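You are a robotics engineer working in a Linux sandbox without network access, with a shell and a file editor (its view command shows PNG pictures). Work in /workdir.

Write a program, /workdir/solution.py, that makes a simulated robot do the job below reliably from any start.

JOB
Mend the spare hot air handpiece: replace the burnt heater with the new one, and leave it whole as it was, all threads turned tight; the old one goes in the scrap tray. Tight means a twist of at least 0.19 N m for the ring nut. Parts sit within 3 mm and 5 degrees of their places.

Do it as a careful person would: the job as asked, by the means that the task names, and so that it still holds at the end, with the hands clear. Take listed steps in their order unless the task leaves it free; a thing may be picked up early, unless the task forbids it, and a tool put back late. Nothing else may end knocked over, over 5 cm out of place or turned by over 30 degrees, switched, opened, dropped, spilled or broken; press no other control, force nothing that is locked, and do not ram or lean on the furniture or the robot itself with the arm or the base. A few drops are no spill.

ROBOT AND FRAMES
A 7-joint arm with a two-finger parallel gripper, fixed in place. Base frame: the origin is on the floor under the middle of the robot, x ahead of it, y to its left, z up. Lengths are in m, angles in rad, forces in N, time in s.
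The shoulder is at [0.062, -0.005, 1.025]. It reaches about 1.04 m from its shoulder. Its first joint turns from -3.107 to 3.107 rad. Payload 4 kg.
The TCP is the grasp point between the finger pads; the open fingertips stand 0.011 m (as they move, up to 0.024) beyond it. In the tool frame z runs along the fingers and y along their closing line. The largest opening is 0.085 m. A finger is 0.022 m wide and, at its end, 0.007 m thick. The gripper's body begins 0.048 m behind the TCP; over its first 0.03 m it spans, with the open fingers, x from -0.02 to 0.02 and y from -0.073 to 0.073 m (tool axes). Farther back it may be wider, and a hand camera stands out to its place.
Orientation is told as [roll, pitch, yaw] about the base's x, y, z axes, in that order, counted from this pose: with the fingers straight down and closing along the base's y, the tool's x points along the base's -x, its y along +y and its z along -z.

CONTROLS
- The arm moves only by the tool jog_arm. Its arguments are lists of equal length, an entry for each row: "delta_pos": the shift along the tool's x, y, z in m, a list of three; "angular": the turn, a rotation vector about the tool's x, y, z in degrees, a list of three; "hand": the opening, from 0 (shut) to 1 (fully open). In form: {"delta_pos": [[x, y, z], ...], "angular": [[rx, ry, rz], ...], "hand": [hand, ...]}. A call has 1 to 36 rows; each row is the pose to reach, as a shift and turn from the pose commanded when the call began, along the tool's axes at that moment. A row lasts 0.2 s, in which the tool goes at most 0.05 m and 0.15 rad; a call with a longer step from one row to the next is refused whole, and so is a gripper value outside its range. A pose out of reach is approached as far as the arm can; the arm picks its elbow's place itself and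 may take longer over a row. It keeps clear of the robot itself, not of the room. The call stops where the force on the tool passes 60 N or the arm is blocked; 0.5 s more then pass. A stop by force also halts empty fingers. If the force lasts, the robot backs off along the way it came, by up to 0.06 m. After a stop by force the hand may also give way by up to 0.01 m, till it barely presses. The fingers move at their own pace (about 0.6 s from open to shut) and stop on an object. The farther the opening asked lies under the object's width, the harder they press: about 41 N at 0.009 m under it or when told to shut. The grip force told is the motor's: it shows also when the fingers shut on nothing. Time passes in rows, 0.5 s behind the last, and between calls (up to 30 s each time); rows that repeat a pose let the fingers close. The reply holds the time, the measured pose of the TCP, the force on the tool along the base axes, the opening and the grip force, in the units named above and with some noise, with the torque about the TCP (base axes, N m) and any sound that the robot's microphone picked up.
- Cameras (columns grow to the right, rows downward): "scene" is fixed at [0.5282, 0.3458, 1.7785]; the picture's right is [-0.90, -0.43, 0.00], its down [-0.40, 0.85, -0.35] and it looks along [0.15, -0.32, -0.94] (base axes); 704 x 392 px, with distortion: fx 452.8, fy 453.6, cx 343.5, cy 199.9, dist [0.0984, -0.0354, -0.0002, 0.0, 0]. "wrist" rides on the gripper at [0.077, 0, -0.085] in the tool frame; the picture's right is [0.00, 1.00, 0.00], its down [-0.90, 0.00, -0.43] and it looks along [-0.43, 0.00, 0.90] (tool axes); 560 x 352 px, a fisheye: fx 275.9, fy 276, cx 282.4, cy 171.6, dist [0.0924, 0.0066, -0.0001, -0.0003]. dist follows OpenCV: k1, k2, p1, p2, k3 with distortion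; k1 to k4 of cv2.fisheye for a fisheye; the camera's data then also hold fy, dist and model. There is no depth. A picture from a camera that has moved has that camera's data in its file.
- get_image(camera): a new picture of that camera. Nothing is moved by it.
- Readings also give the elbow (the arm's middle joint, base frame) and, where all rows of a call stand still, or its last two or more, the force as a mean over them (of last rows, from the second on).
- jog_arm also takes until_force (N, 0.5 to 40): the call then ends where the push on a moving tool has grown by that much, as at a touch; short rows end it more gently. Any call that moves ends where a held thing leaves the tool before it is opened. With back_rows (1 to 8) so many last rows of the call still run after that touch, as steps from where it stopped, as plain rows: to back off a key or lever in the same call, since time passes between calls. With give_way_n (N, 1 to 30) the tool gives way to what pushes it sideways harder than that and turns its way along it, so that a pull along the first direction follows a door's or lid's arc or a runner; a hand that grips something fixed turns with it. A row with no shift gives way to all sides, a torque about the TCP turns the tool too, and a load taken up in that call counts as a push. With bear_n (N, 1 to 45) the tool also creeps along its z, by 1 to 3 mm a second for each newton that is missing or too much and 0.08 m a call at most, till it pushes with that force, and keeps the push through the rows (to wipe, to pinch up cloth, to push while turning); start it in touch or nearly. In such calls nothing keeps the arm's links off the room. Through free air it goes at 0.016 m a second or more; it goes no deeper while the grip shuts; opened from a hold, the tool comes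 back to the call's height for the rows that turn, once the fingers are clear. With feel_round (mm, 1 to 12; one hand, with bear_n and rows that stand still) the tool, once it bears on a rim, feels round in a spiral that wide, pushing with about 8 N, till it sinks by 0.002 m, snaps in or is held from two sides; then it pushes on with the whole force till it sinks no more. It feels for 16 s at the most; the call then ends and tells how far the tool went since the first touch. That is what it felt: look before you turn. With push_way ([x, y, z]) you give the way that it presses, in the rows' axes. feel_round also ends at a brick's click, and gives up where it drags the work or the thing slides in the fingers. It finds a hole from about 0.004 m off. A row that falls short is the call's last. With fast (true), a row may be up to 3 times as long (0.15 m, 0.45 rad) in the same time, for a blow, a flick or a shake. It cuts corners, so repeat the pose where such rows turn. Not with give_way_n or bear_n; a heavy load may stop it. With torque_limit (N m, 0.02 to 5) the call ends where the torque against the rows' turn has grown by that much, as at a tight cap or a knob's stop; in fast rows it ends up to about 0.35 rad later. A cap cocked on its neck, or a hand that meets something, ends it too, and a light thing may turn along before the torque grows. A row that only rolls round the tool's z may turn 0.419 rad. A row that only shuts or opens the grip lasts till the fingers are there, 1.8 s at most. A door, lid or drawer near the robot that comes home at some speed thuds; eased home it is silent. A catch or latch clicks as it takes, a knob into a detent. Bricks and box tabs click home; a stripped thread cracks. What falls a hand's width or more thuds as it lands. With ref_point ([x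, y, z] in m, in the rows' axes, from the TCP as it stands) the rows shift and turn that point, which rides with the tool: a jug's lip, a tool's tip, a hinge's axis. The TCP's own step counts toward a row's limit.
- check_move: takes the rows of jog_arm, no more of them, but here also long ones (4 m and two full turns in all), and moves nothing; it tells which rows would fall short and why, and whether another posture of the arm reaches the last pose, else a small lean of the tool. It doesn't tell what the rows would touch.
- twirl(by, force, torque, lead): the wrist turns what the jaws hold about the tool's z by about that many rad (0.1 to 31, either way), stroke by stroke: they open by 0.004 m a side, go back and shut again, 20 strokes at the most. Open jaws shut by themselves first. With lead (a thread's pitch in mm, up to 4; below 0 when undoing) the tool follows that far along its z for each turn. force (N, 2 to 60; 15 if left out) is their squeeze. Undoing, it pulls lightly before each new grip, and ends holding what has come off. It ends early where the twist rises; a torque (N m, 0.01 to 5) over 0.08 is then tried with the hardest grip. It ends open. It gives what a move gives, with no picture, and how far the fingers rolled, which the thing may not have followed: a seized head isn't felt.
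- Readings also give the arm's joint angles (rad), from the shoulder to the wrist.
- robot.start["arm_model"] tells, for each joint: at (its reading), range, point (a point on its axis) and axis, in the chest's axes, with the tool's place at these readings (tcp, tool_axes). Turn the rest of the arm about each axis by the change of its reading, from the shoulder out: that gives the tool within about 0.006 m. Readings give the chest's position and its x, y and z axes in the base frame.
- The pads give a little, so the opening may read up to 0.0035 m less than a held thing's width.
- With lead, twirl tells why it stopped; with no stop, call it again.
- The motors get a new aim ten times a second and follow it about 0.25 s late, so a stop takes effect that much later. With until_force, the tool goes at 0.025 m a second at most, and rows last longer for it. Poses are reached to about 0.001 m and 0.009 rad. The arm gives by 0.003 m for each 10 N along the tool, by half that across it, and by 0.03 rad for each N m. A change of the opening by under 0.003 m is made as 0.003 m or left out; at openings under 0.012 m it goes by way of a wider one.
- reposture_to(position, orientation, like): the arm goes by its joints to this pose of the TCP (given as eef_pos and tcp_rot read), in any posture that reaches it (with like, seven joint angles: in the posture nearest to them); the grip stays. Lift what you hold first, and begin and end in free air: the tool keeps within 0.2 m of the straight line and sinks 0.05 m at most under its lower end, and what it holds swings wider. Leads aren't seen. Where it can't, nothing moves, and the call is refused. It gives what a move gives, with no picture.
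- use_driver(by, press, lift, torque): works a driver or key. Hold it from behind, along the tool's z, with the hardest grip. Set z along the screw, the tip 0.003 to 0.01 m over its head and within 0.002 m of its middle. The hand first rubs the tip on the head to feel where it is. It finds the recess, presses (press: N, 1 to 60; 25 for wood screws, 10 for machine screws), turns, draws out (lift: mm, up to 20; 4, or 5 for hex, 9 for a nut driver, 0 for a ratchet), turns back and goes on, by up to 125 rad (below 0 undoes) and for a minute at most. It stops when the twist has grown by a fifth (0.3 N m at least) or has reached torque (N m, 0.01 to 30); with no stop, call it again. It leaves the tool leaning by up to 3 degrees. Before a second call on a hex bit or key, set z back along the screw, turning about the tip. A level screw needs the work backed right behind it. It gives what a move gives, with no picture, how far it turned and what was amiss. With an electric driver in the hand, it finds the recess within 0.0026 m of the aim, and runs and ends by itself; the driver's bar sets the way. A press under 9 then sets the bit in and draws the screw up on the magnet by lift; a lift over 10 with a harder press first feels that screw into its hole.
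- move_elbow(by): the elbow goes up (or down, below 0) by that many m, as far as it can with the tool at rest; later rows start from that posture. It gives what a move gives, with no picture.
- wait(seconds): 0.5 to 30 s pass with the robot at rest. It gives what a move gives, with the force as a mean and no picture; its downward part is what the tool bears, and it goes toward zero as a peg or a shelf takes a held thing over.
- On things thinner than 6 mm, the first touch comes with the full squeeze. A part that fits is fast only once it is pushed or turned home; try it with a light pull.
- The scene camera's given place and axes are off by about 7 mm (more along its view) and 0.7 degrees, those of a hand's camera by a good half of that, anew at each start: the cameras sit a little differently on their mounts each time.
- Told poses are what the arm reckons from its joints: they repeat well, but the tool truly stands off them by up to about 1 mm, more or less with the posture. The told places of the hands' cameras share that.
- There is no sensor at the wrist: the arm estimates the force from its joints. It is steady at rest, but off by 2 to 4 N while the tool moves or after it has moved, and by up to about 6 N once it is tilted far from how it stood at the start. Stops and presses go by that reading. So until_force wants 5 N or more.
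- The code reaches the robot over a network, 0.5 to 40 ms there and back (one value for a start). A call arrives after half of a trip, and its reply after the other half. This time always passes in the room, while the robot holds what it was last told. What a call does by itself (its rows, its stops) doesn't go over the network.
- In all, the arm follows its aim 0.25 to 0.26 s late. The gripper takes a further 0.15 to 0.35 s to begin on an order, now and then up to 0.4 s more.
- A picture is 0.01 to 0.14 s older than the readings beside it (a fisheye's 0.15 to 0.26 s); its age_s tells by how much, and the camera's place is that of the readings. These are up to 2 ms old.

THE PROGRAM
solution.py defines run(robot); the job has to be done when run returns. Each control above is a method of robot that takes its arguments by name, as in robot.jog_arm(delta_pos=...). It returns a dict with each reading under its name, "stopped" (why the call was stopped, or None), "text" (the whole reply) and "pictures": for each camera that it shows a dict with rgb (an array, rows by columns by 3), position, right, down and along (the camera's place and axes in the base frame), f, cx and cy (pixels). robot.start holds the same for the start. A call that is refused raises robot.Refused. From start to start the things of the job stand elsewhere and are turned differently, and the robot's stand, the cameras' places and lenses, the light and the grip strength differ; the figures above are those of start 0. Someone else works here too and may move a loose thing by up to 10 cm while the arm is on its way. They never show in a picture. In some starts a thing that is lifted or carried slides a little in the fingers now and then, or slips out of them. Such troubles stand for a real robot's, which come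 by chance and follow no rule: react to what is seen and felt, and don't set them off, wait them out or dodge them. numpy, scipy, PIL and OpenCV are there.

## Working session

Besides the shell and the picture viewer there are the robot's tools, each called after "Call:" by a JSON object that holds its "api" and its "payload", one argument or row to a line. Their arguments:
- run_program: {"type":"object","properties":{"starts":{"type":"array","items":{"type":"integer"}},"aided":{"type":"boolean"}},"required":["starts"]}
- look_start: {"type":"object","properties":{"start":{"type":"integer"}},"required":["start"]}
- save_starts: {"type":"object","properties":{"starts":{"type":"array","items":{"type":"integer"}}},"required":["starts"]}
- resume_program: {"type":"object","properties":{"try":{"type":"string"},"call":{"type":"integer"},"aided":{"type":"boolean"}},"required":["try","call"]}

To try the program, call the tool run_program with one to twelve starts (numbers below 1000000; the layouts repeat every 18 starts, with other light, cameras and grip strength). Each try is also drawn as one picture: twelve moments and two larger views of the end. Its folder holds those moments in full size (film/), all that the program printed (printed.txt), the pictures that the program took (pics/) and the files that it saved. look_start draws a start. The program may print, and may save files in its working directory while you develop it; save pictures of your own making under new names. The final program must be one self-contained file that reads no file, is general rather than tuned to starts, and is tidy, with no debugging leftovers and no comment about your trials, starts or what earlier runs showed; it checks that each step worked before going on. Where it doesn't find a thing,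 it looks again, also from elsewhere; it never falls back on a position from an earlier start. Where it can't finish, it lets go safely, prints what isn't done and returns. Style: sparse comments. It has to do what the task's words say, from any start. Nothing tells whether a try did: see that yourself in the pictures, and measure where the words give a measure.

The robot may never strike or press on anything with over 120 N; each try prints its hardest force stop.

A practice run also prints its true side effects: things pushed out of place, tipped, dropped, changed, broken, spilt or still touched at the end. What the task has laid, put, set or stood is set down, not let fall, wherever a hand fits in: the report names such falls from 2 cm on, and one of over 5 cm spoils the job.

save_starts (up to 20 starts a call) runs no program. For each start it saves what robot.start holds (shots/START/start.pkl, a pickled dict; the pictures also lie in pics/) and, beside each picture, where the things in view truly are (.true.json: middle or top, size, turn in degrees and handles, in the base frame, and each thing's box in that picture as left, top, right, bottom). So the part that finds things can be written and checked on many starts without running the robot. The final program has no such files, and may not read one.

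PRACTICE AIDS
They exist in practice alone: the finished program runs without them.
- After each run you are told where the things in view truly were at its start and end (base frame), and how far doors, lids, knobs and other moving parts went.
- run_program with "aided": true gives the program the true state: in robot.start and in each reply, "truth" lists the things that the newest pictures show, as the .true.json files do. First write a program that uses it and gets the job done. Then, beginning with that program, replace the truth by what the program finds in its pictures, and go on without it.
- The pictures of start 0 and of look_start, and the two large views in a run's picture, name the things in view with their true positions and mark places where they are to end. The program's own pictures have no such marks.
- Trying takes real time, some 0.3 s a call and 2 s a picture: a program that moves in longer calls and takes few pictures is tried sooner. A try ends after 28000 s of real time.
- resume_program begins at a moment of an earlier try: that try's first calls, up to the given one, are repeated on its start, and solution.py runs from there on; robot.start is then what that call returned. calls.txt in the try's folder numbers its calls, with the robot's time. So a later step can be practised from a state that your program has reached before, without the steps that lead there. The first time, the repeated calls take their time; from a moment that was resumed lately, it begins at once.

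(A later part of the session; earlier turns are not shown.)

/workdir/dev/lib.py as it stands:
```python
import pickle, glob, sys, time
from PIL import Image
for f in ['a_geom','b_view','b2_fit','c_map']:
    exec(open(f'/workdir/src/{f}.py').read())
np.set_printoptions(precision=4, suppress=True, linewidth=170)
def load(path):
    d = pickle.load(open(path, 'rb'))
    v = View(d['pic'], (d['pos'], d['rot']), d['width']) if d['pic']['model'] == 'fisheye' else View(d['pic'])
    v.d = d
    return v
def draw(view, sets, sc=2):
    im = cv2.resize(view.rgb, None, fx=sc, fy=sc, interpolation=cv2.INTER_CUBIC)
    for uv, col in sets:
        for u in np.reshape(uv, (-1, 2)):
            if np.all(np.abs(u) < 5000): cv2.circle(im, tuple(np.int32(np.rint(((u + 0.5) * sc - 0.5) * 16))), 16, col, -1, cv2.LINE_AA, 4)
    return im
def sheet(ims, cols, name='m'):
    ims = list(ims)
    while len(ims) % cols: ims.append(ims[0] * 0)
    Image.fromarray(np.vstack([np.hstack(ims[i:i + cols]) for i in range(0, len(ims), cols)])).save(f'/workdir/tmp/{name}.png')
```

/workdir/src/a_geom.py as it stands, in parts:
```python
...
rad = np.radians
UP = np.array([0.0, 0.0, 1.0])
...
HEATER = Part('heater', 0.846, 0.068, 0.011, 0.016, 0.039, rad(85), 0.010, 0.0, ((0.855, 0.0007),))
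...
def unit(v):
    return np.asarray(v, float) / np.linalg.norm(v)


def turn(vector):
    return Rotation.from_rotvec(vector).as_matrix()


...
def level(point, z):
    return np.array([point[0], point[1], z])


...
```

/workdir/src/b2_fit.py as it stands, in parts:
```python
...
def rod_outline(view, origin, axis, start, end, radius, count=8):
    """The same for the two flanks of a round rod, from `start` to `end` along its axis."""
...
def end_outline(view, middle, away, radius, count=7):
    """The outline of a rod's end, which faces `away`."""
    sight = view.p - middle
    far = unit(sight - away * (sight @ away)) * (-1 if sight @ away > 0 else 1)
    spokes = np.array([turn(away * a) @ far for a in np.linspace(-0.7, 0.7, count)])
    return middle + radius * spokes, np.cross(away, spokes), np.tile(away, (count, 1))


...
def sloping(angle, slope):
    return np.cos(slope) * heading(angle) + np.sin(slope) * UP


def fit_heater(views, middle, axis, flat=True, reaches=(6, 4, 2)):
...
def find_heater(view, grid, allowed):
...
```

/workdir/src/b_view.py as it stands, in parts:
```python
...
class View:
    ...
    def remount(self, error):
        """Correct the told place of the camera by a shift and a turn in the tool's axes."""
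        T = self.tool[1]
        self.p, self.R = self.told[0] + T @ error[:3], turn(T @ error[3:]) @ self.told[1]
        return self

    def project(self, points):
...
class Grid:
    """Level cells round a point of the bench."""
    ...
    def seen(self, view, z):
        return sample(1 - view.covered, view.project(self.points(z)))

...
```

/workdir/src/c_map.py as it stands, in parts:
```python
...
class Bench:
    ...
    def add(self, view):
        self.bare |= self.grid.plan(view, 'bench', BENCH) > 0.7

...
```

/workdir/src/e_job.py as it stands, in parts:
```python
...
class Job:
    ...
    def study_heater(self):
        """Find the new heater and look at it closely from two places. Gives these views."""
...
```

Call:
{"api": "run_program", "payload": {
  "starts": [54,55,56,57,58,59,60,61,62,63,66,68],
  "aided": true
}}

```text
start 54: the program ran to its end; ended at 562 s after 315 calls; force stops 0; side effects: none; picture: runs/030_start54/film.png
truly, at the start (base frame, m): steel barrel middle [0.701, -0.057, 0.896], turned -135.0 degrees; heat guard middle [0.701, -0.057, 0.879], turned -135.0 degrees; new heater middle [0.831, 0.002, 0.749], turned -107.0 degrees; ring nut middle [0.701, -0.057, 0.849], turned -135.0 degrees; air nozzle middle [0.701, -0.057, 0.953], turned -135.0 degrees; scrap top [0.754, 0.154, 0.744], turned -113.0 degrees
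truly, at the end (base frame, m): steel barrel middle [0.7, -0.057, 0.896], turned -135.0 degrees; heat guard middle [0.701, -0.057, 0.879], turned -48.0 degrees; ring nut middle [0.701, -0.057, 0.849], turned -48.0 degrees; air nozzle middle [0.7, -0.057, 0.953], turned -135.0 degrees; scrap tray middle [0.755, 0.154, 0.755], turned -113.0 degrees; heater stand middle [0.857, 0.07, 0.748], turned -135.0 degrees; leaflet middle [0.817, -0.267, 0.873], turned -144.0 degrees; blue tape gun middle [1.017, 0.311, 0.769], turned -35.0 degrees
Stopped: the arm finds no way to where it has to go. Not done: put the handpiece together and tighten the ring nut.

start 55: the program ran to its end; ended at 532 s after 296 calls; force stops 0; side effects: none; picture: runs/030_start55/film.png
truly, at the start (base frame, m): steel barrel middle [0.595, -0.093, 0.896], turned -135.0 degrees; heat guard middle [0.595, -0.093, 0.879], turned -135.0 degrees; new heater middle [0.673, -0.174, 0.749], turned 5.0 degrees; ring nut middle [0.595, -0.093, 0.849], turned -135.0 degrees; air nozzle middle [0.595, -0.093, 0.953], turned -135.0 degrees; scrap top [0.629, 0.098, 0.744], turned -128.0 degrees
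truly, at the end (base frame, m): steel barrel middle [0.595, -0.092, 0.896], turned -137.0 degrees; heat guard middle [0.595, -0.093, 0.879], turned -102.0 degrees; ring nut middle [0.595, -0.093, 0.849], turned -102.0 degrees; air nozzle middle [0.595, -0.092, 0.953], turned -137.0 degrees; burnt heater middle [0.63, 0.102, 0.754], turned 145.0 degrees; scrap top [0.629, 0.098, 0.744], turned -128.0 degrees; scrap tray middle [0.629, 0.098, 0.755], turned -128.0 degrees; heater stand middle [0.75, 0.035, 0.748], turned -135.0 degrees; leaflet middle [0.755, -0.358, 0.873], turned -139.0 degrees
Done: the heater is replaced and the ring nut is tight.

start 56: the program ran to its end; ended at 530 s after 306 calls; force stops 0; side effects: none; picture: runs/030_start56/film.png
truly, at the start (base frame, m): steel barrel middle [0.63, -0.057, 0.896], turned -135.0 degrees; heat guard middle [0.63, -0.057, 0.879], turned -135.0 degrees; new heater middle [0.667, 0.019, 0.749], turned 49.0 degrees; ring nut middle [0.63, -0.057, 0.849], turned -135.0 degrees; air nozzle middle [0.63, -0.057, 0.953], turned -135.0 degrees; scrap top [0.659, 0.164, 0.744], turned -118.0 degrees
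truly, at the end (base frame, m): steel barrel middle [0.63, -0.057, 0.896], turned -136.0 degrees; heat guard middle [0.63, -0.057, 0.879], turned -77.0 degrees; ring nut middle [0.63, -0.057, 0.849], turned -77.0 degrees; air nozzle middle [0.63, -0.057, 0.953], turned -136.0 degrees; burnt heater middle [0.659, 0.166, 0.753], turned 149.0 degrees; scrap tray middle [0.66, 0.164, 0.755], turned -118.0 degrees; heater stand middle [0.786, 0.07, 0.748], turned -135.0 degrees; leaflet middle [0.816, -0.202, 0.873], turned -126.0 degrees
Done: the heater is replaced and the ring nut is tight.

start 57: the program ran to its end; ended at 539 s after 294 calls; force stops 0; side effects: none; picture: runs/030_start57/film.png
truly, at the start (base frame, m): steel barrel middle [0.63, -0.057, 0.896], turned -135.0 degrees; heat guard middle [0.63, -0.057, 0.879], turned -135.0 degrees; new heater middle [0.648, 0.07, 0.749], turned 102.0 degrees; ring nut middle [0.63, -0.057, 0.849], turned -135.0 degrees; air nozzle middle [0.63, -0.057, 0.953], turned -135.0 degrees; scrap top [0.732, 0.189, 0.744], turned -155.0 degrees
truly, at the end (base frame, m): steel barrel middle [0.631, -0.057, 0.896], turned -136.0 degrees; heat guard middle [0.63, -0.057, 0.879], turned -69.0 degrees; ring nut middle [0.63, -0.057, 0.849], turned -69.0 degrees; air nozzle middle [0.631, -0.057, 0.953], turned -136.0 degrees; burnt heater middle [0.737, 0.184, 0.753], turned 135.0 degrees; scrap top [0.731, 0.19, 0.744], turned -155.0 degrees; scrap tray middle [0.731, 0.19, 0.755], turned -155.0 degrees; heater stand middle [0.786, 0.07, 0.748], turned -135.0 degrees; leaflet middle [0.849, -0.232, 0.873], turned -129.0 degrees
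Done: the heater is replaced and the ring nut is tight.

start 58: the program ran to its end; ended at 540 s after 304 calls; force stops 0; side effects: none; picture: runs/030_start58/film.png
truly, at the start (base frame, m): steel barrel middle [0.605, -0.086, 0.896], turned 180.0 degrees; heat guard middle [0.605, -0.086, 0.879], turned 180.0 degrees; new heater middle [0.521, -0.024, 0.749], turned 153.0 degrees; ring nut middle [0.605, -0.086, 0.849], turned 180.0 degrees; air nozzle middle [0.605, -0.086, 0.953], turned 180.0 degrees; scrap top [0.718, 0.066, 0.744], turned 157.0 degrees
truly, at the end (base frame, m): steel barrel middle [0.604, -0.086, 0.896], turned -179.0 degrees; heat guard middle [0.605, -0.086, 0.879], turned -175.0 degrees; ring nut middle [0.605, -0.086, 0.849], turned -175.0 degrees; air nozzle middle [0.604, -0.086, 0.953], turned -179.0 degrees; burnt heater middle [0.716, 0.059, 0.753], turned 67.0 degrees; scrap top [0.718, 0.066, 0.744], turned 157.0 degrees; scrap tray middle [0.718, 0.066, 0.755], turned 157.0 degrees; heater stand middle [0.805, -0.106, 0.748], turned 180.0 degrees; leaflet middle [0.7, -0.33, 0.873], turned -165.0 degrees
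Done: the heater is replaced and the ring nut is tight.

start 59: the program ran to its end; ended at 498 s after 271 calls; force stops 0; side effects: none; picture: runs/030_start59/film.png
truly, at the start (base frame, m): steel barrel middle [0.665, 0.049, 0.896], turned -135.0 degrees; heat guard middle [0.665, 0.049, 0.879], turned -135.0 degrees; new heater middle [0.798, 0.07, 0.749], turned 57.0 degrees; ring nut middle [0.665, 0.049, 0.849], turned -135.0 degrees; air nozzle middle [0.665, 0.049, 0.953], turned -135.0 degrees; scrap top [0.711, 0.221, 0.744], turned -140.0 degrees
truly, at the end (base frame, m): steel barrel middle [0.665, 0.049, 0.896], turned -134.0 degrees; heat guard middle [0.665, 0.049, 0.879], turned -95.0 degrees; ring nut middle [0.665, 0.049, 0.849], turned -95.0 degrees; air nozzle middle [0.665, 0.049, 0.953], turned -134.0 degrees; burnt heater middle [0.716, 0.222, 0.753], turned 138.0 degrees; scrap top [0.711, 0.221, 0.744], turned -140.0 degrees; scrap tray middle [0.711, 0.221, 0.755], turned -140.0 degrees; heater stand middle [0.821, 0.176, 0.748], turned -135.0 degrees; leaflet middle [0.896, -0.082, 0.873], turned -140.0 degrees
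Done: the heater is replaced and the ring nut is tight.

start 60: the program ran to its end; ended at 562 s after 334 calls; force stops 0; side effects: none; picture: runs/030_start60/film.png
truly, at the start (base frame, m): steel barrel middle [0.63, -0.057, 0.896], turned -135.0 degrees; heat guard middle [0.63, -0.057, 0.879], turned -135.0 degrees; new heater middle [0.498, -0.03, 0.749], turned 93.0 degrees; ring nut middle [0.63, -0.057, 0.849], turned -135.0 degrees; air nozzle middle [0.63, -0.057, 0.953], turned -135.0 degrees; scrap top [0.659, 0.149, 0.744], turned -122.0 degrees
truly, at the end (base frame, m): steel barrel middle [0.63, -0.057, 0.896], turned -136.0 degrees; heat guard middle [0.63, -0.057, 0.879], turned -83.0 degrees; ring nut middle [0.63, -0.057, 0.849], turned -83.0 degrees; air nozzle middle [0.63, -0.057, 0.953], turned -136.0 degrees; burnt heater middle [0.663, 0.153, 0.754], turned 148.0 degrees; scrap top [0.659, 0.149, 0.744], turned -122.0 degrees; scrap tray middle [0.659, 0.149, 0.755], turned -122.0 degrees; heater stand middle [0.786, 0.07, 0.748], turned -135.0 degrees; leaflet middle [0.818, -0.171, 0.873], turned -149.0 degrees
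Done: the heater is replaced and the ring nut is tight.

start 61: the program ran to its end; ended at 425 s after 291 calls; force stops 0; side effects: none; picture: runs/030_start61/film.png
truly, at the start (base frame, m): steel barrel middle [0.63, -0.057, 0.896], turned -135.0 degrees; heat guard middle [0.63, -0.057, 0.879], turned -135.0 degrees; new heater middle [0.692, 0.047, 0.749], turned -129.0 degrees; ring nut middle [0.63, -0.057, 0.849], turned -135.0 degrees; air nozzle middle [0.63, -0.057, 0.953], turned -135.0 degrees; scrap top [0.631, 0.118, 0.744], turned -145.0 degrees
truly, at the end (base frame, m): mica sleeve middle [0.49, -0.058, 0.771], turned -137.0 degrees; air guide middle [0.49, -0.057, 0.805], turned -137.0 degrees; steel barrel middle [0.53, -0.137, 0.791], turned -146.0 degrees; heat guard middle [0.53, -0.137, 0.783], turned -97.0 degrees; new heater middle [0.564, -0.149, 0.75], turned -47.0 degrees; ring nut middle [0.53, -0.137, 0.752], turned -97.0 degrees; air nozzle middle [0.53, -0.137, 0.848], turned -146.0 degrees; burnt heater middle [0.633, 0.115, 0.754], turned 116.0 degrees; scrap tray middle [0.631, 0.118, 0.755], turned -145.0 degrees; heater stand middle [0.786, 0.07, 0.748], turned -135.0 degrees; leaflet middle [0.792, -0.262, 0.873], turned -144.0 degrees
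Stopped: the fingers did not close on the heater. Not done: put the handpiece together and tighten the ring nut.

start 62: the program ran to its end; ended at 302 s after 165 calls; force stops 0; side effects: none; picture: runs/030_start62/film.png
truly, at the start (base frame, m): steel barrel middle [0.63, -0.057, 0.896], turned -135.0 degrees; heat guard middle [0.63, -0.057, 0.879], turned -135.0 degrees; new heater middle [0.595, -0.125, 0.755], turned -173.0 degrees; ring nut middle [0.63, -0.057, 0.849], turned -135.0 degrees; air nozzle middle [0.63, -0.057, 0.953], turned -135.0 degrees; scrap top [0.708, 0.141, 0.744], turned -132.0 degrees; scrap tray middle [0.708, 0.141, 0.755], turned -132.0 degrees
truly, at the end (base frame, m): mica sleeve middle [0.47, -0.017, 0.771], turned -131.0 degrees; air guide middle [0.47, -0.017, 0.805], turned -132.0 degrees; steel barrel middle [0.77, -0.058, 0.791], turned -133.0 degrees; heat guard middle [0.77, -0.057, 0.783], turned -89.0 degrees; new heater middle [0.595, -0.125, 0.755], turned -173.0 degrees; ring nut middle [0.77, -0.057, 0.752], turned -89.0 degrees; air nozzle middle [0.77, -0.058, 0.848], turned -133.0 degrees; burnt heater middle [0.703, 0.125, 0.753], turned 130.0 degrees; scrap top [0.709, 0.141, 0.744], turned -132.0 degrees; leaflet middle [0.807, -0.28, 0.873], turned -147.0 degrees; heater stand middle [0.786, 0.07, 0.748], turned -135.0 degrees; scrap tray middle [0.709, 0.141, 0.755], turned -132.0 degrees
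Stopped: the new heater cannot be made out. Not done: fit the new heater; put the handpiece together and tighten the ring nut.

start 63: the program ran to its end; ended at 531 s after 290 calls; force stops 0; side effects: none; picture: runs/030_start63/film.png
truly, at the start (base frame, m): steel barrel middle [0.665, -0.022, 0.896], turned -135.0 degrees; heat guard middle [0.665, -0.022, 0.879], turned -135.0 degrees; new heater middle [0.761, -0.024, 0.749], turned -150.0 degrees; ring nut middle [0.665, -0.022, 0.849], turned -135.0 degrees; air nozzle middle [0.665, -0.022, 0.953], turned -135.0 degrees; scrap top [0.687, 0.179, 0.744], turned -160.0 degrees
truly, at the end (base frame, m): steel barrel middle [0.665, -0.021, 0.896], turned -135.0 degrees; heat guard middle [0.665, -0.022, 0.879], turned -77.0 degrees; ring nut middle [0.665, -0.022, 0.849], turned -77.0 degrees; air nozzle middle [0.665, -0.021, 0.953], turned -135.0 degrees; burnt heater middle [0.691, 0.178, 0.754], turned 121.0 degrees; scrap top [0.687, 0.179, 0.744], turned -160.0 degrees; scrap tray middle [0.687, 0.179, 0.755], turned -160.0 degrees; heater stand middle [0.821, 0.106, 0.748], turned -135.0 degrees; leaflet middle [0.913, -0.132, 0.873], turned -118.0 degrees
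Done: the heater is replaced and the ring nut is tight.

start 66: the program ran to its end; ended at 502 s after 278 calls; force stops 0; side effects: none; picture: runs/030_start66/film.png
truly, at the start (base frame, m): steel barrel middle [0.665, 0.12, 0.896], turned -135.0 degrees; heat guard middle [0.665, 0.12, 0.879], turned -135.0 degrees; new heater middle [0.542, 0.184, 0.749], turned -145.0 degrees; ring nut middle [0.665, 0.12, 0.849], turned -135.0 degrees; air nozzle middle [0.665, 0.12, 0.953], turned -135.0 degrees; scrap top [0.642, 0.274, 0.744], turned -144.0 degrees
truly, at the end (base frame, m): steel barrel middle [0.665, 0.12, 0.896], turned -135.0 degrees; heat guard middle [0.665, 0.12, 0.879], turned -103.0 degrees; ring nut middle [0.665, 0.12, 0.849], turned -108.0 degrees; air nozzle middle [0.665, 0.12, 0.953], turned -135.0 degrees; burnt heater middle [0.645, 0.269, 0.754], turned 130.0 degrees; scrap top [0.642, 0.274, 0.744], turned -144.0 degrees; scrap tray middle [0.642, 0.274, 0.755], turned -144.0 degrees; heater stand middle [0.821, 0.247, 0.748], turned -135.0 degrees; leaflet middle [0.84, -0.099, 0.873], turned -130.0 degrees
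Done: the heater is replaced and the ring nut is tight.

start 68: the program ran to its end; ended at 285 s after 162 calls; force stops 0; side effects: none; picture: runs/030_start68/film.png
truly, at the start (base frame, m): steel barrel middle [0.355, -0.436, 0.896], turned 180.0 degrees; heat guard middle [0.355, -0.436, 0.879], turned 180.0 degrees; new heater middle [0.411, -0.561, 0.749], turned -38.0 degrees; ring nut middle [0.355, -0.436, 0.849], turned 180.0 degrees; air nozzle middle [0.355, -0.436, 0.953], turned 180.0 degrees; scrap top [0.563, -0.322, 0.744], turned 144.0 degrees
truly, at the end (base frame, m): mica sleeve middle [0.275, -0.315, 0.771], turned 180.0 degrees; air guide middle [0.274, -0.315, 0.805], turned 179.0 degrees; steel barrel middle [0.235, -0.397, 0.791], turned 167.0 degrees; heat guard middle [0.234, -0.397, 0.783], turned -139.0 degrees; new heater middle [0.411, -0.561, 0.749], turned -38.0 degrees; ring nut middle [0.235, -0.397, 0.752], turned -139.0 degrees; air nozzle middle [0.235, -0.397, 0.848], turned 167.0 degrees; burnt heater middle [0.561, -0.322, 0.753], turned 40.0 degrees; scrap top [0.564, -0.323, 0.744], turned 144.0 degrees; leaflet middle [0.358, -0.762, 0.873], turned -180.0 degrees; heater stand middle [0.555, -0.456, 0.748], turned 180.0 degrees; scrap tray middle [0.564, -0.323, 0.755], turned 144.0 degrees
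solution.py:359: RuntimeWarning: invalid value encountered in sqrt
  flanks = [sine * unit(sight) + s * np.sqrt(1 - sine ** 2) * unit(np.cross(axis, sight)) for s in (-1, 1)]
Stopped: the new heater cannot be made out. Not done: fit the new heater; put the handpiece together and tighten the ring nut.
```

```bash
cd /workdir; tail -22 runs/030_start54/log.txt | cut -c1-200; tail -3 runs/030_start54/replies.txt | cut -c1-330; echo ------61; sed -n '/scrapped/,$p' runs/030_start61/log.txt | cut -c1-250 | grep -v '^  File\|^    '
```

```text
[ 499.8|38] done 2.0 None -0.16 -0.2011 17.6 0.851
[ 509.1|38] done 2.25 None -0.13 -0.0101 17.6 0.851
[ 517.0|38] done 2.5 None 0.16 -0.0943 16.8 0.8506
[ 524.8|38] done 2.75 None 0.01 -0.1355 16.8 0.8502
[ 528.6|38] holds [[-0.01, 0.05, 0.02, 0.13], [0.11, 0.01, 0.02, 0.08]]
[ 537.4|38] done 2.9989 stopped -0.05 0.0 16.7 0.8493
[ 541.2|38] holds [[0.17, 0.19, 0.3, 0.22], [0.55, 0.46, 0.8, 0.75]]
[ 551.0|38] done 3.2489 None 0.07 0.3196 15.5 0.8506
[ 555.3|38] holds [[0.16, 0.35, 0.31, 0.69], [0.16, 0.69, 0.87, 1.0]]
   !! 558.0 out of reach, approached as far as the arm can: row 4 (row 4: joint 4 at its end (1 is at the shoulder); short by 0.008 m and 0.0 rad) [0.7065, 0.0078, 0.8499] 0.0668
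[ 558.0|38] FAIL Traceback (most recent call last):
  File "solution.py", line 1501, in run
    steps[0][1]()
    ~~~~~~~~~~~^^
  File "solution.py", line 1307, in reassemble
    self.travel(*before.tool, -1)
    ~~~~~~~~~~~^^^^^^^^^^^^^^^^^^
  File "solution.py", line 905, in travel
    raise Failure('the arm finds no way to where it has to go')
<run_path>.Failure: the arm finds no way to where it has to go

   !! 562.2 out of reach, approached as far as the arm can: row 2 (row 2: joint 4 at its end (1 is at the shoulder); short by 0.005 m and 0.0 rad) [0.706, 0.0115, 0.8519] 0.0788
312 560.1 _run_module_as_main>_run_code>look [706.6   7.7 849.9] cmd [708.2  15.7 850.2] F [0.6, -0.1, -0.2] M [0.17, 0.1, -0.04] 0.0668 0.1 q [0.396, 1.614, -0.164, 0.045, -1.934, -1.984, 1.25] 
314 561.3 give_up>fingers [706.6   7.7 849.9] cmd [708.2  15.7 850.2] F [0.7, 0.0, -0.3] M [0.16, 0.1, -0.04] 0.0788 0.1 q [0.396, 1.614, -0.164, 0.045, -1.934, -1.984, 1.25] 
315 562.2 _run_code>give_up>touch [706.   11.5 851.9] cmd [708.2  15.7 850.2] F [0.8, -0.2, 0.6] M [0.29, 0.12, -0.16] 0.0788 0.2 q [0.405, 1.62, -0.162, 0.024, -1.93, -1.991, 1.265] 
------61
[ 254.0|17] KEEP scrapped call 132
[ 254.0|17] grip (95, 20, np.float64(0.0)) 0.027 0.041
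   posture 257.0 [ 0.572  0.878  0.56   1.375 -0.166  0.789 -2.41 ] [ 0.2778  0.8303  0.      1.361   0.428   0.8285 -2.8362]
[ 260.4|19] study Lying(middle=array([0.6911, 0.0469, 0.749 ]), axis=array([-0.6317, -0.7737, -0.0488]), agreement=np.float64(0.9642857142857143)) new heater [0.692, 0.047, 0.749] 93
[ 260.4|19] fits Lying(middle=array([0.6915, 0.0466, 0.7491]), axis=array([-0.639 , -0.7677, -0.0487]), agreement=np.float64(0.8258928571428572)) Lying(middle=array([0.691 , 0.0466, 0.7516]), axis=array([-0.6528, -0.7534,  0.0791]), agreement=np.floa
[ 260.4|19] grip (95, 20, np.float32(0.0)) 0.0205 0.041
   posture 268.5 [ 0.506  0.972  0.525  1.429 -0.213  0.63  -2.356] [ 0.2226  0.9262  0.      1.4152  0.4943  0.6752 -2.8782]
[ 268.5|19] at heater [-0.1497 -0.1125 -1.0522] [0.0, 0.3, -0.3]
[ 271.0|20] held pick_heater new heater [-1.4  0.  -1. ] tilt -0.7 0.0156
[ 271.0|20] SLID pick_heater burnt heater [-15.6  81.6 -34.4] tilt 0.3 0.0156
[ 273.6|21] held pick_heater new heater [-1.4  0.3 -0.7] tilt -0.7 0.0156
[ 273.6|21] picked [-0.041 -0.     0.018] 94.9211
[ 273.6|21] hold 0.0394 0.0024
[ 281.4|21] laid [-0.002   0.0011  0.    ]
[ 284.6|21] grip (85, 0, np.float64(0.0)) 0.027 0.041
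[ 290.5|23] study Lying(middle=array([ 0.512 , -0.2152,  0.749 ]), axis=array([-0.8746, -0.4824, -0.0487]), agreement=np.float64(0.6726190476190477)) new heater [0.51, -0.217, 0.749] 93
[ 290.5|23] fits Lying(middle=array([ 0.5131, -0.2161,  0.7491]), axis=array([-0.8723, -0.4865, -0.0486]), agreement=np.float64(0.46726190476190477)) Lying(middle=array([ 0.5106, -0.2178,  0.7522]), axis=array([-0.8564, -0.4942,  0.1496]), agreement=
[ 290.5|23] grip (85, 0, np.float64(0.0)) 0.027 0.041
[ 296.4|25] study Lying(middle=array([ 0.5123, -0.2156,  0.749 ]), axis=array([-0.8767, -0.4786, -0.0488]), agreement=np.float64(0.6726190476190477)) new heater [0.51, -0.217, 0.749] 93
[ 296.4|25] fits Lying(middle=array([ 0.5129, -0.2166,  0.7491]), axis=array([-0.87  , -0.4906, -0.0487]), agreement=np.float64(0.4523809523809524)) Lying(middle=array([ 0.5114, -0.2177,  0.7511]), axis=array([-0.8522, -0.4949,  0.1697]), agreement=n
[ 296.4|25] grip (85, 0, np.float64(0.0)) 0.027 0.041
[ 302.4|27] study Lying(middle=array([ 0.5121, -0.2153,  0.749 ]), axis=array([-0.8725, -0.4862, -0.0488]), agreement=np.float64(0.5952380952380952)) new heater [0.51, -0.217, 0.749] 93
[ 302.4|27] fits Lying(middle=array([ 0.5128, -0.2165,  0.7491]), axis=array([-0.875 , -0.4817, -0.0485]), agreement=np.float64(0.400297619047619)) Lying(middle=array([ 0.5111, -0.2178,  0.7519]), axis=array([-0.8542, -0.4907,  0.172 ]), agreement=np
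[ 302.4|27] grip (85, 0, np.float64(0.0)) 0.027 0.041
[ 308.4|29] study Lying(middle=array([ 0.5121, -0.2153,  0.749 ]), axis=array([-0.8765, -0.4789, -0.0488]), agreement=np.float64(0.7544642857142857)) new heater [0.51, -0.217, 0.749] 93
[ 308.4|29] fits Lying(middle=array([ 0.5127, -0.2161,  0.7491]), axis=array([-0.8626, -0.5035, -0.0487]), agreement=np.float64(0.38913690476190477)) Lying(middle=array([ 0.5106, -0.2179,  0.7527]), axis=array([-0.8474, -0.4961,  0.1892]), agreement=
[ 308.4|29] grip (85, 0, np.float32(0.0)) 0.027 0.047
[ 317.9|29] at heater [-0.0413 -0.1399  0.49  ] [0.2, 0.9, 0.9]
[ 320.6|30] SLID pick_heater new heater [-1.  -0.3  3.6] tilt 13.9 0.0156
[ 323.2|31] SLID pick_heater new heater [-0.9  0.3  2.5] tilt 13.9 0.0156
[ 323.2|31] picked [-0.0469 -0.      0.0167] 84.8829
[ 323.2|31] hold 0.0482 0.0114
[ 340.6|32] SLID put_in new heater [-0.3 -0.5  3. ] tilt 13.8 0.0156
[ 345.2|32] hop [0. 0.] [ -0.6268   0.0111 853.5382] False
[ 351.0|32] hop [0.6 0. ] [  0.2158   0.2331 853.8516] False
[ 355.8|32] hop [ 1.2 -0. ] [  0.9266   0.54   853.9388] False
[ 360.8|32] hop [-1.6 -0. ] [ -2.0668  -0.2199 853.2389] False
[ 368.6|32] hop [ 1.4 -0.2] [  1.8385  -0.3207 853.9884] False
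[ 372.6|32] hop [ 0.6 -0.4] [  0.234   -0.5697 853.7773] False
[ 381.2|32] hop [-1.2  0.1] [ -1.3277   0.2262 853.3135] False
[ 385.1|32] hop [ 1.1 -0.2] [  1.1614   0.187  853.8762] False
[ 390.0|32] hop [2.9 0.1] [  2.161    0.2273 854.2382] False
[ 397.0|32] hop [-3.3 -0. ] [ -4.0037   0.1333 848.6402] False
[ 404.8|32] pressed [ 2.4443 -3.7901  1.8605] False
[ 407.8|32] pressed [ 3.288  -5.4985  0.7832] False
   !! 409.3 heard: thud [0.6271, -0.051, 0.8946] 0.0603
[ 410.6|32] KEEP heater call 278
[ 419.3|32] FAIL Traceback (most recent call last):
<run_path>.Slipped: the fingers did not close on the heater
```

```bash
cd /workdir && for s in 62 68; do echo ------$s; grep "\] heater" runs/030_start$s/log.txt | cut -c1-250; sed -n '/scrapped/,$p' runs/030_start$s/log.txt | sed 's/array//g;s/np.float64//g' | cut -c1-300 | grep -v '^  File\|^    '; done; grep -h "SLID\|MOVED\|SLIPPED" runs/030_*/log.txt | wc -l;  grep "MOVED\|SLIPPED" runs/030_*/log.txt | cut -c1-200
```

```text
------62
[  35.8|05] heater Lying(middle=array([ 0.5942, -0.1262,  0.749 ]), axis=array([-0.9893, -0.1373, -0.0488]), agreement=np.float64(0.7857142857142857)) tray (array([0.702 , 0.1253, 0.74  ]), np.float64(0.8377580409572782))
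[ 268.9|17] KEEP scrapped call 134
[ 268.9|17] grip (85, 0, (0.0)) 0.027 0.041
   posture 272.9 [ 0.089  0.75   0.588  1.59  -0.613  0.859 -2.258] [-0.2626  0.6976  0.      1.5748 -0.0786  0.7455 -2.6836]
[ 276.4|19] study Lying(middle=([ 0.5977, -0.1222,  0.7491]), axis=([-0.987 , -0.1529, -0.0492]), agreement=(0.6458333333333334)) new heater [0.595, -0.125, 0.755] 103
[ 276.4|19] fits Lying(middle=([ 0.598 , -0.1249,  0.7491]), axis=([-0.9921, -0.1158, -0.0488]), agreement=(0.5282738095238095)) Lying(middle=([ 0.5953, -0.1252,  0.7563]), axis=([-0.9899, -0.1412,  0.0133]), agreement=(0.7046130952380952))
[ 276.4|19] grip (85, 0, (0.0)) 0.027 0.041
[ 282.4|21] study Lying(middle=([ 0.5973, -0.1224,  0.749 ]), axis=([-0.9867, -0.1551, -0.0491]), agreement=(0.625)) new heater [0.595, -0.125, 0.755] 103
[ 282.4|21] fits Lying(middle=([ 0.5973, -0.1245,  0.7491]), axis=([-0.9943, -0.095 , -0.0487]), agreement=(0.4322916666666667)) Lying(middle=([ 0.5951, -0.1252,  0.7558]), axis=([-0.9922, -0.1246, -0.007 ]), agreement=(0.7566964285714286))
[ 282.4|21] grip (85, 0, (0.0)) 0.027 0.041
[ 288.2|23] study Lying(middle=([ 0.598 , -0.1227,  0.7491]), axis=([-0.9868, -0.1546, -0.0492]), agreement=(0.6145833333333334)) new heater [0.595, -0.125, 0.755] 103
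[ 288.2|23] fits Lying(middle=([ 0.5977, -0.1252,  0.7491]), axis=([-0.9934, -0.1037, -0.0489]), agreement=(0.46651785714285715)) Lying(middle=([ 0.5951, -0.1254,  0.7559]), axis=([-0.992 , -0.1254, -0.017 ]), agreement=(0.7410714285714286))
[ 288.2|23] grip (85, 0, (0.0)) 0.027 0.041
[ 294.1|25] study Lying(middle=([ 0.597 , -0.1224,  0.749 ]), axis=([-0.9876, -0.1491, -0.049 ]), agreement=(0.625)) new heater [0.595, -0.125, 0.755] 103
[ 294.1|25] fits Lying(middle=([ 0.5972, -0.1242,  0.7491]), axis=([-0.9965, -0.0681, -0.0489]), agreement=(0.42931547619047616)) Lying(middle=([ 0.5946, -0.1256,  0.7572]), axis=([-0.9922, -0.1225,  0.0243]), agreement=(0.7924107142857143))
[ 294.1|25] FAIL Traceback (most recent call last):
<run_path>.Failure: the new heater cannot be made out

------68
[  32.6|05] heater Lying(middle=array([ 0.4088, -0.5632,  0.749 ]), axis=array([ 0.7826, -0.6206, -0.0488]), agreement=np.float64(0.9017857142857143)) tray (array([ 0.5604, -0.324 ,  0.74  ]), np.float64(2.5132741228718345))
[ 248.6|17] KEEP scrapped call 131
[ 248.6|17] grip (85, 0, (0.0)) 0.027 0.041
   posture 255.4 [-0.86   1.199  0.611  0.545 -0.499  1.607  0.489] [-0.996   1.1756  0.      0.53    0.0451  1.5643  0.3213]
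[ 259.0|19] study Lying(middle=([ 0.4095, -0.5573,  0.749 ]), axis=([ 0.7765, -0.6282, -0.0487]), agreement=(0.71875)) new heater [0.411, -0.561, 0.749] 93
[ 259.0|19] fits Lying(middle=([ 0.4086, -0.5586,  0.7491]), axis=([ 0.7769, -0.6277, -0.0486]), agreement=(0.47470238095238093)) Lying(middle=([ 0.4097, -0.5595,  0.7514]), axis=([ 0.7604, -0.6365,  0.1289]), agreement=(0.5818452380952381))
[ 259.0|19] grip (85, 0, (0.0)) 0.027 0.041
[ 265.0|21] study Lying(middle=([ 0.4098, -0.5579,  0.749 ]), axis=([ 0.7696, -0.6367, -0.0486]), agreement=(0.75)) new heater [0.411, -0.561, 0.749] 93
[ 265.0|21] fits Lying(middle=([ 0.4092, -0.5584,  0.7491]), axis=([ 0.7635, -0.6439, -0.0485]), agreement=(0.47619047619047616)) Lying(middle=([ 0.41  , -0.5598,  0.7517]), axis=([ 0.7546, -0.643 ,  0.1309]), agreement=(0.6331845238095237))
[ 265.0|21] grip (85, 0, (0.0)) 0.027 0.041
[ 271.1|23] study Lying(middle=([ 0.41  , -0.5579,  0.749 ]), axis=([ 0.7701, -0.6361, -0.0487]), agreement=(0.7291666666666666)) new heater [0.411, -0.561, 0.749] 93
[ 271.1|23] fits Lying(middle=([ 0.4094, -0.5593,  0.749 ]), axis=([ 0.7744, -0.6308, -0.0483]), agreement=(0.459077380952381)) Lying(middle=([ 0.4102, -0.5598,  0.7518]), axis=([ 0.7532, -0.6467,  0.12  ]), agreement=(0.5639880952380953))
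[ 271.1|23] grip (85, 0, (0.0)) 0.027 0.041
[ 277.4|25] study Lying(middle=([ 0.411 , -0.5596,  0.749 ]), axis=([ 0.7719, -0.6338, -0.0487]), agreement=(0.7291666666666666)) new heater [0.411, -0.561, 0.749] 93
[ 277.4|25] fits Lying(middle=([ 0.4089, -0.5587,  0.7491]), axis=([ 0.7779, -0.6265, -0.0485]), agreement=(0.5349702380952381)) Lying(middle=([ 0.4095, -0.5594,  0.7503]), axis=([ 0.7684, -0.6347,  0.0815]), agreement=(0.6577380952380952))
[ 277.4|25] FAIL Traceback (most recent call last):
<run_path>.Failure: the new heater cannot be made out

   !! 284.7 out of reach, approached as far as the arm can: row 11 (row 11: joint 4 at its end (1 is at the shoulder); short by 0.006 m and 0.0 rad) [0.3806, -0.5993, 0.887] 0.072
13
```

```bash
cd /workdir && cat > dev/t9.py <<'E'
exec(open('dev/lib.py').read())
ims=[]
for f in ['030_start61/22','030_start61/23','030_start68/18','030_start68/19','030_start62/18','030_start62/19']:
    v=load(f'runs/{f}_study_heater.pkl'); d=v.d; v.remount(d['mount']); T=d['truth']['new heater']
    print(T)
    d_=sloping(rad(T['yaw']),rad(90-T['tilt'])); tip=np.array(T['centre'])-d_*0.034
    O=[rod_outline(v, tip, d_, 0.027, 0.06, 0.0073, 12), rod_outline(v, tip, d_, 0.0072, 0.0085, 0.0107, 2), end_outline(v, tip + d_ * HEATER.length, d_, 0.008), end_outline(v, tip + d_ * 0.0062, -d_, 0.0107)]
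    sc=4
    im=draw(v,[(v.project(o[0]),(255,0,0)) for o in O],sc)
    c=np.int32(v.project(np.array(T['centre']))*sc)
    im=np.pad(im,((300,300),(300,300),(0,0)))
    ims.append(im[c[1]+300-290:c[1]+300+250,c[0]+300-200:c[0]+300+200])
sheet(ims,3)
E
python3 dev/t9.py
```

```text
{'name': 'new heater', 'centre': [0.51, -0.217, 0.749], 'size': [0.021, 0.021, 0.068], 'yaw': -65.0, 'tilt': 93, 'foot_top_z': [0.733, 0.766]}
{'name': 'new heater', 'centre': [0.51, -0.217, 0.749], 'size': [0.021, 0.021, 0.068], 'yaw': -65.0, 'tilt': 93, 'foot_top_z': [0.733, 0.766]}
{'name': 'new heater', 'centre': [0.411, -0.561, 0.749], 'size': [0.021, 0.021, 0.068], 'yaw': -38.0, 'tilt': 93, 'foot_top_z': [0.737, 0.762]}
{'name': 'new heater', 'centre': [0.411, -0.561, 0.749], 'size': [0.021, 0.021, 0.068], 'yaw': -38.0, 'tilt': 93, 'foot_top_z': [0.737, 0.762]}
{'name': 'new heater', 'centre': [0.595, -0.125, 0.755], 'size': [0.021, 0.021, 0.068], 'yaw': -173.0, 'tilt': 103, 'foot_top_z': [0.737, 0.773]}
{'name': 'new heater', 'centre': [0.595, -0.125, 0.755], 'size': [0.021, 0.021, 0.068], 'yaw': -173.0, 'tilt': 103, 'foot_top_z': [0.737, 0.773]}
```

View /workdir/tmp/m.png

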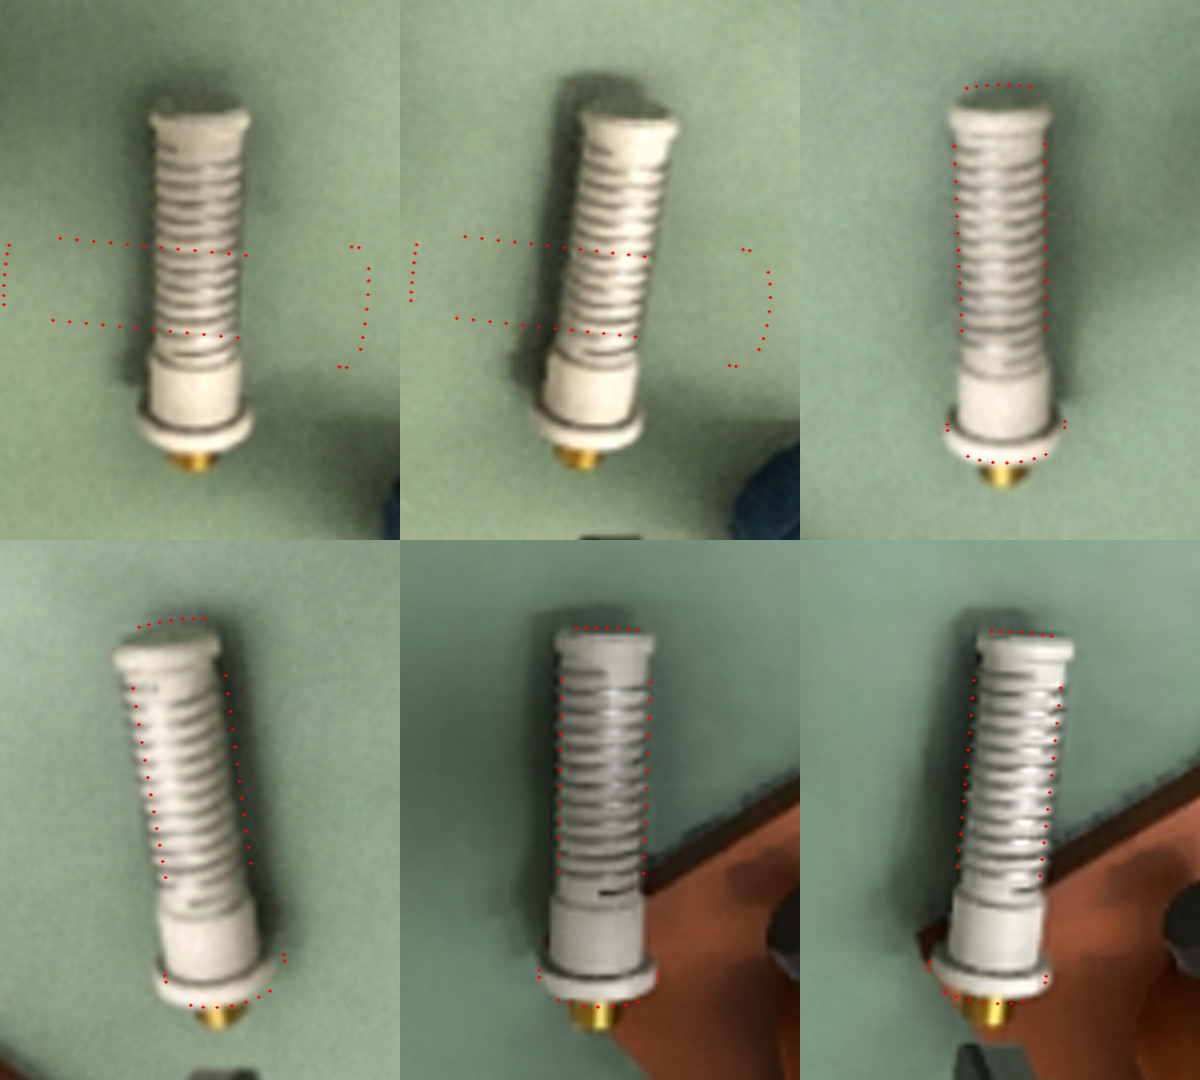

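```bash
cd /workdir && cat > dev/t10.py <<'E'
exec(open('dev/lib.py').read())
import warnings; warnings.simplefilter('ignore')
pairs=[]
for r in sorted(glob.glob('runs/024_*')+glob.glob('runs/03*')):
    fs=sorted(glob.glob(r+'/*study_heater.pkl')); seen=set()
    for a,b in zip(fs[::2],fs[1::2]):
        vs=[load(a),load(b)]
        for v in vs: v.remount(v.d['mount'])
        T=vs[1].d['truth'].get('new heater')
        if not T or tuple(T['centre']) in seen: continue
        seen.add(tuple(T['centre']))
        h=find_heater(vs[0],Grid(np.array(T['centre']),0.06,0.001),1)
        pairs.append((a[5:19],vs,T,h))
def end_outline(view, middle, away, radius, count=7):
    sight = view.p - middle
    near = unit(sight - away * (sight @ away))
    spokes = np.array([turn(away * a) @ near for a in np.linspace(-0.7, 0.7, count)])
    return middle + radius * spokes, np.cross(away, spokes), np.tile(away, (count, 1))
old=signal
S={'tint':lambda v,n:old(v,n),'min':lambda v,n:v.soft.min(axis=2),'logmin':lambda v,n:60*np.log(v.soft.min(axis=2)+8),'mix':lambda v,n:0.5*old(v,n)+40*np.log(v.soft.min(axis=2)+8)}
for name in sys.argv[1:]:
    signal=S[name]; print(name)
    for f,vs,T,h in pairs:
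        flat,free=[fit_heater(vs,h.middle,h.axis,l,(9,6,4,2)) for l in (True,False)]
        c=np.array(T['centre']); ax=unit(level(free.axis,0)); B=np.array([ax,np.cross(UP,ax),UP])
        print(f,T['tilt'],'flat',(B@(flat.middle-c)*1000).round(1),round(flat.agreement,2),'free',(B@(free.middle-c)*1000).round(1),'dslope',round(np.degrees(np.arcsin(free.axis[2]))-(90-T['tilt']),1),round(free.agreement,2))
E
(python3 dev/t10.py tint min > tmp/a.txt &  python3 dev/t10.py logmin mix > tmp/b.txt; wait); cat tmp/a.txt tmp/b.txt
```

```text
tint
024_start41/22 93 flat [ 0.9 -0.6  0.2] 0.75 free [1.6 0.  2.9] dslope 1.1 0.88
024_start41/27 93 flat [-0.7 -0.5  0.2] 0.55 free [ 1.1 -0.   3.7] dslope 1.8 0.85
030_start54/18 93 flat [ 0.7 -1.   0.1] 0.79 free [ 5.5 -0.6  4.8] dslope -4.5 0.87
030_start54/24 93 flat [ 4.4 -1.   0.1] 0.61 free [ 4.6 -0.5  4.3] dslope -3.0 0.89
030_start55/18 93 flat [ 3.3 -0.2  0.2] 0.52 free [ 4.3 -0.7  3.9] dslope -2.1 0.91
030_start56/18 93 flat [ 3.7 -0.1  0.1] 0.33 free [4.1 1.4 5.1] dslope -4.1 0.71
030_start57/18 93 flat [ 4.6 -1.3  0.1] 0.52 free [ 4.8 -1.8  4. ] dslope -3.5 0.89
030_start58/18 93 flat [ 3.7 -0.9  0.1] 0.45 free [ 4.1 -0.6  4. ] dslope -3.2 0.79
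030_start59/18 93 flat [-0.8  0.6  0.2] 0.64 free [0.4 1.2 4.1] dslope 2.9 0.89
030_start60/18 93 flat [ 3.5 -1.2  0.2] 0.63 free [ 3.7 -0.8  3.3] dslope -2.4 0.95
030_start61/18 93 flat [ 1.7 -0.2  0.2] 0.66 free [ 2.7 -1.   4.3] dslope 0.6 0.95
030_start61/22 93 flat [0.9 0.6 0.2] 0.66 free [3.3 1.  4.9] dslope 2.1 0.9
030_start62/18 103 flat [-4.9  0.2 -6. ] 0.44 free [2.6 0.4 3. ] dslope 4.7 0.89
030_start63/18 93 flat [0.8 0.2 0.1] 0.82 free [1.4 0.1 1.9] dslope -0.7 0.89
030_start66/18 93 flat [-0.1 -0.8  0.2] 0.74 free [ 2.3 -0.6  4.6] dslope 2.6 0.91
030_start68/18 93 flat [0.1 0.7 0.2] 0.56 free [1.6 0.3 4. ] dslope 1.0 0.92
min
024_start41/22 93 flat [ 0.4 -0.8 -0. ] 0.69 free [ 0.5 -0.9 -0.4] dslope 1.7 0.68
024_start41/27 93 flat [-1.5 -1.1 -0. ] 0.55 free [-2.  -0.8 -1.6] dslope 0.9 0.55
030_start54/18 93 flat [ 0.6 -1.7 -0. ] 0.66 free [-2.3 -1.6 -4.2] dslope -1.7 0.64
030_start54/24 93 flat [ 1.1 -1.9 -0.1] 0.75 free [ 0.3 -1.8 -1.7] dslope 0.2 0.7
030_start55/18 93 flat [ 1.1 -0.  -0.1] 0.68 free [ 2.  -0.3  1. ] dslope 3.0 0.71
030_start56/18 93 flat [-1.4 -1.6  0. ] 0.37 free [-0.3 -0.8 -5.4] dslope 9.4 0.49
030_start57/18 93 flat [ 1.5 -1.4 -0.1] 0.54 free [ 0.4 -0.4 -2.5] dslope 0.3 0.64
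030_start58/18 93 flat [ 0.9 -1.5 -0. ] 0.64 free [ 0.8 -1.7 -0.3] dslope 0.6 0.65
030_start59/18 93 flat [-1.4 -0.  -0. ] 0.63 free [-0.9  0.2  0.4] dslope 2.8 0.6
030_start60/18 93 flat [ 0.9 -1.7 -0.1] 0.57 free [ 0.1 -1.3 -1.8] dslope 0.6 0.58
030_start61/18 93 flat [ 0.9  0.5 -0. ] 0.7 free [ 1.6 -0.4  1.1] dslope 3.9 0.61
030_start61/22 93 flat [ 0.5  0.3 -0.1] 0.68 free [ 0.3  0.5 -0.7] dslope 0.8 0.65
030_start62/18 103 flat [ 0.8 -0.4 -6. ] 0.46 free [ 1.5 -0.1  0.8] dslope 4.8 0.83
030_start63/18 93 flat [ 0.4 -0.7 -0. ] 0.52 free [-1.   1.6 -4.2] dslope 0.4 0.53
030_start66/18 93 flat [-0.3 -1.7 -0. ] 0.6 free [ 0.2 -1.5  0.6] dslope 1.4 0.61
030_start68/18 93 flat [-0.6  1.2 -0. ] 0.65 free [-1.3  1.5 -1.5] dslope -0.3 0.6
logmin
024_start41/22 93 flat [ 0.5 -0.8  0. ] 0.7 free [ 0.7 -0.6  0.5] dslope 1.2 0.69
024_start41/27 93 flat [-1.2 -0.6 -0. ] 0.57 free [-1.  -0.6  0.1] dslope 1.0 0.6
030_start54/18 93 flat [ 0.6 -1.4 -0. ] 0.64 free [-1.2 -1.5 -2.6] dslope -1.0 0.61
030_start54/24 93 flat [ 1.1 -1.7 -0. ] 0.78 free [ 0.8 -1.7 -0.6] dslope 0.3 0.74
030_start55/18 93 flat [ 1.1  0.  -0. ] 0.72 free [ 1.8 -0.1  0.8] dslope 2.1 0.72
030_start56/18 93 flat [-1.1 -1.3  0. ] 0.41 free [ 0.4 -0.7 -4.6] dslope 9.3 0.5
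030_start57/18 93 flat [ 1.5 -1.1 -0.1] 0.64 free [ 0.7 -0.6 -1.7] dslope 0.0 0.7
030_start58/18 93 flat [ 0.9 -1.5  0. ] 0.7 free [ 0.9 -1.5  0.1] dslope 0.3 0.7
030_start59/18 93 flat [-1.3  0.1  0.1] 0.62 free [-0.7  0.3  1.1] dslope 2.4 0.64
030_start60/18 93 flat [ 0.8 -1.5 -0.1] 0.55 free [ 0.4 -1.3 -1.1] dslope 0.5 0.61
030_start61/18 93 flat [0.9 0.4 0. ] 0.71 free [ 1.8 -0.4  1.9] dslope 3.2 0.68
030_start61/22 93 flat [0.6 0.5 0. ] 0.69 free [1.  0.5 0.6] dslope 0.9 0.67
030_start62/18 103 flat [ 1.  -0.6 -6. ] 0.48 free [1.8 0.1 1.8] dslope 4.2 0.84
030_start63/18 93 flat [ 0.6 -0.5  0. ] 0.54 free [-0.8  1.5 -3.4] dslope -0.3 0.51
030_start66/18 93 flat [-0.2 -1.4  0. ] 0.66 free [ 0.6 -1.5  1.4] dslope 1.2 0.64
030_start68/18 93 flat [-0.5  1.2 -0. ] 0.65 free [-0.7  1.3 -0.3] dslope -0.3 0.67
mix
024_start41/22 93 flat [ 0.6 -0.6  0.1] 0.74 free [ 1.2 -0.3  1.7] dslope 1.9 0.87
024_start41/27 93 flat [-1.1 -0.5  0.1] 0.61 free [-0.4 -0.3  1.2] dslope 1.3 0.64
030_start54/18 93 flat [ 0.6 -1.1 -0. ] 0.73 free [ 0.6 -1.1 -0. ] dslope 0.3 0.73
030_start54/24 93 flat [ 1.1 -1.4  0. ] 0.73 free [ 1.7 -1.2  1. ] dslope 1.2 0.74
030_start55/18 93 flat [1.2 0.  0.1] 0.82 free [ 2.4 -0.3  2. ] dslope 2.7 0.96
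030_start56/18 93 flat [-1.1 -0.  -0. ] 0.51 free [-1.3  0.  -0.8] dslope 0.7 0.54
030_start57/18 93 flat [ 1.5 -1.1  0. ] 0.76 free [ 2.  -1.1  0.6] dslope 1.2 0.77
030_start58/18 93 flat [ 0.9 -1.3  0.1] 0.72 free [ 1.6 -1.1  1.3] dslope 1.1 0.83
030_start59/18 93 flat [-1.2  0.3  0.1] 0.65 free [-0.3  0.7  2.3] dslope 3.0 0.74
030_start60/18 93 flat [ 0.9 -1.2 -0. ] 0.75 free [ 1.3 -1.2  0.5] dslope 1.5 0.79
030_start61/18 93 flat [1.1 0.1 0.1] 0.83 free [ 2.2 -0.6  2.9] dslope 2.8 0.97
030_start61/22 93 flat [0.7 0.5 0.1] 0.72 free [1.9 0.8 2.3] dslope 1.6 0.77
030_start62/18 103 flat [ 1.1 -0.5 -6. ] 0.49 free [2.2 0.3 2.4] dslope 4.5 0.87
030_start63/18 93 flat [ 0.5  0.8 -0. ] 0.73 free [-0.3  0.9 -1.8] dslope -0.7 0.68
030_start66/18 93 flat [-0.2 -1.2  0.1] 0.73 free [ 0.8 -1.   1.9] dslope 1.5 0.76
030_start68/18 93 flat [-0.4  1.   0.1] 0.71 free [0.2 0.7 1.4] dslope 0.6 0.74
```

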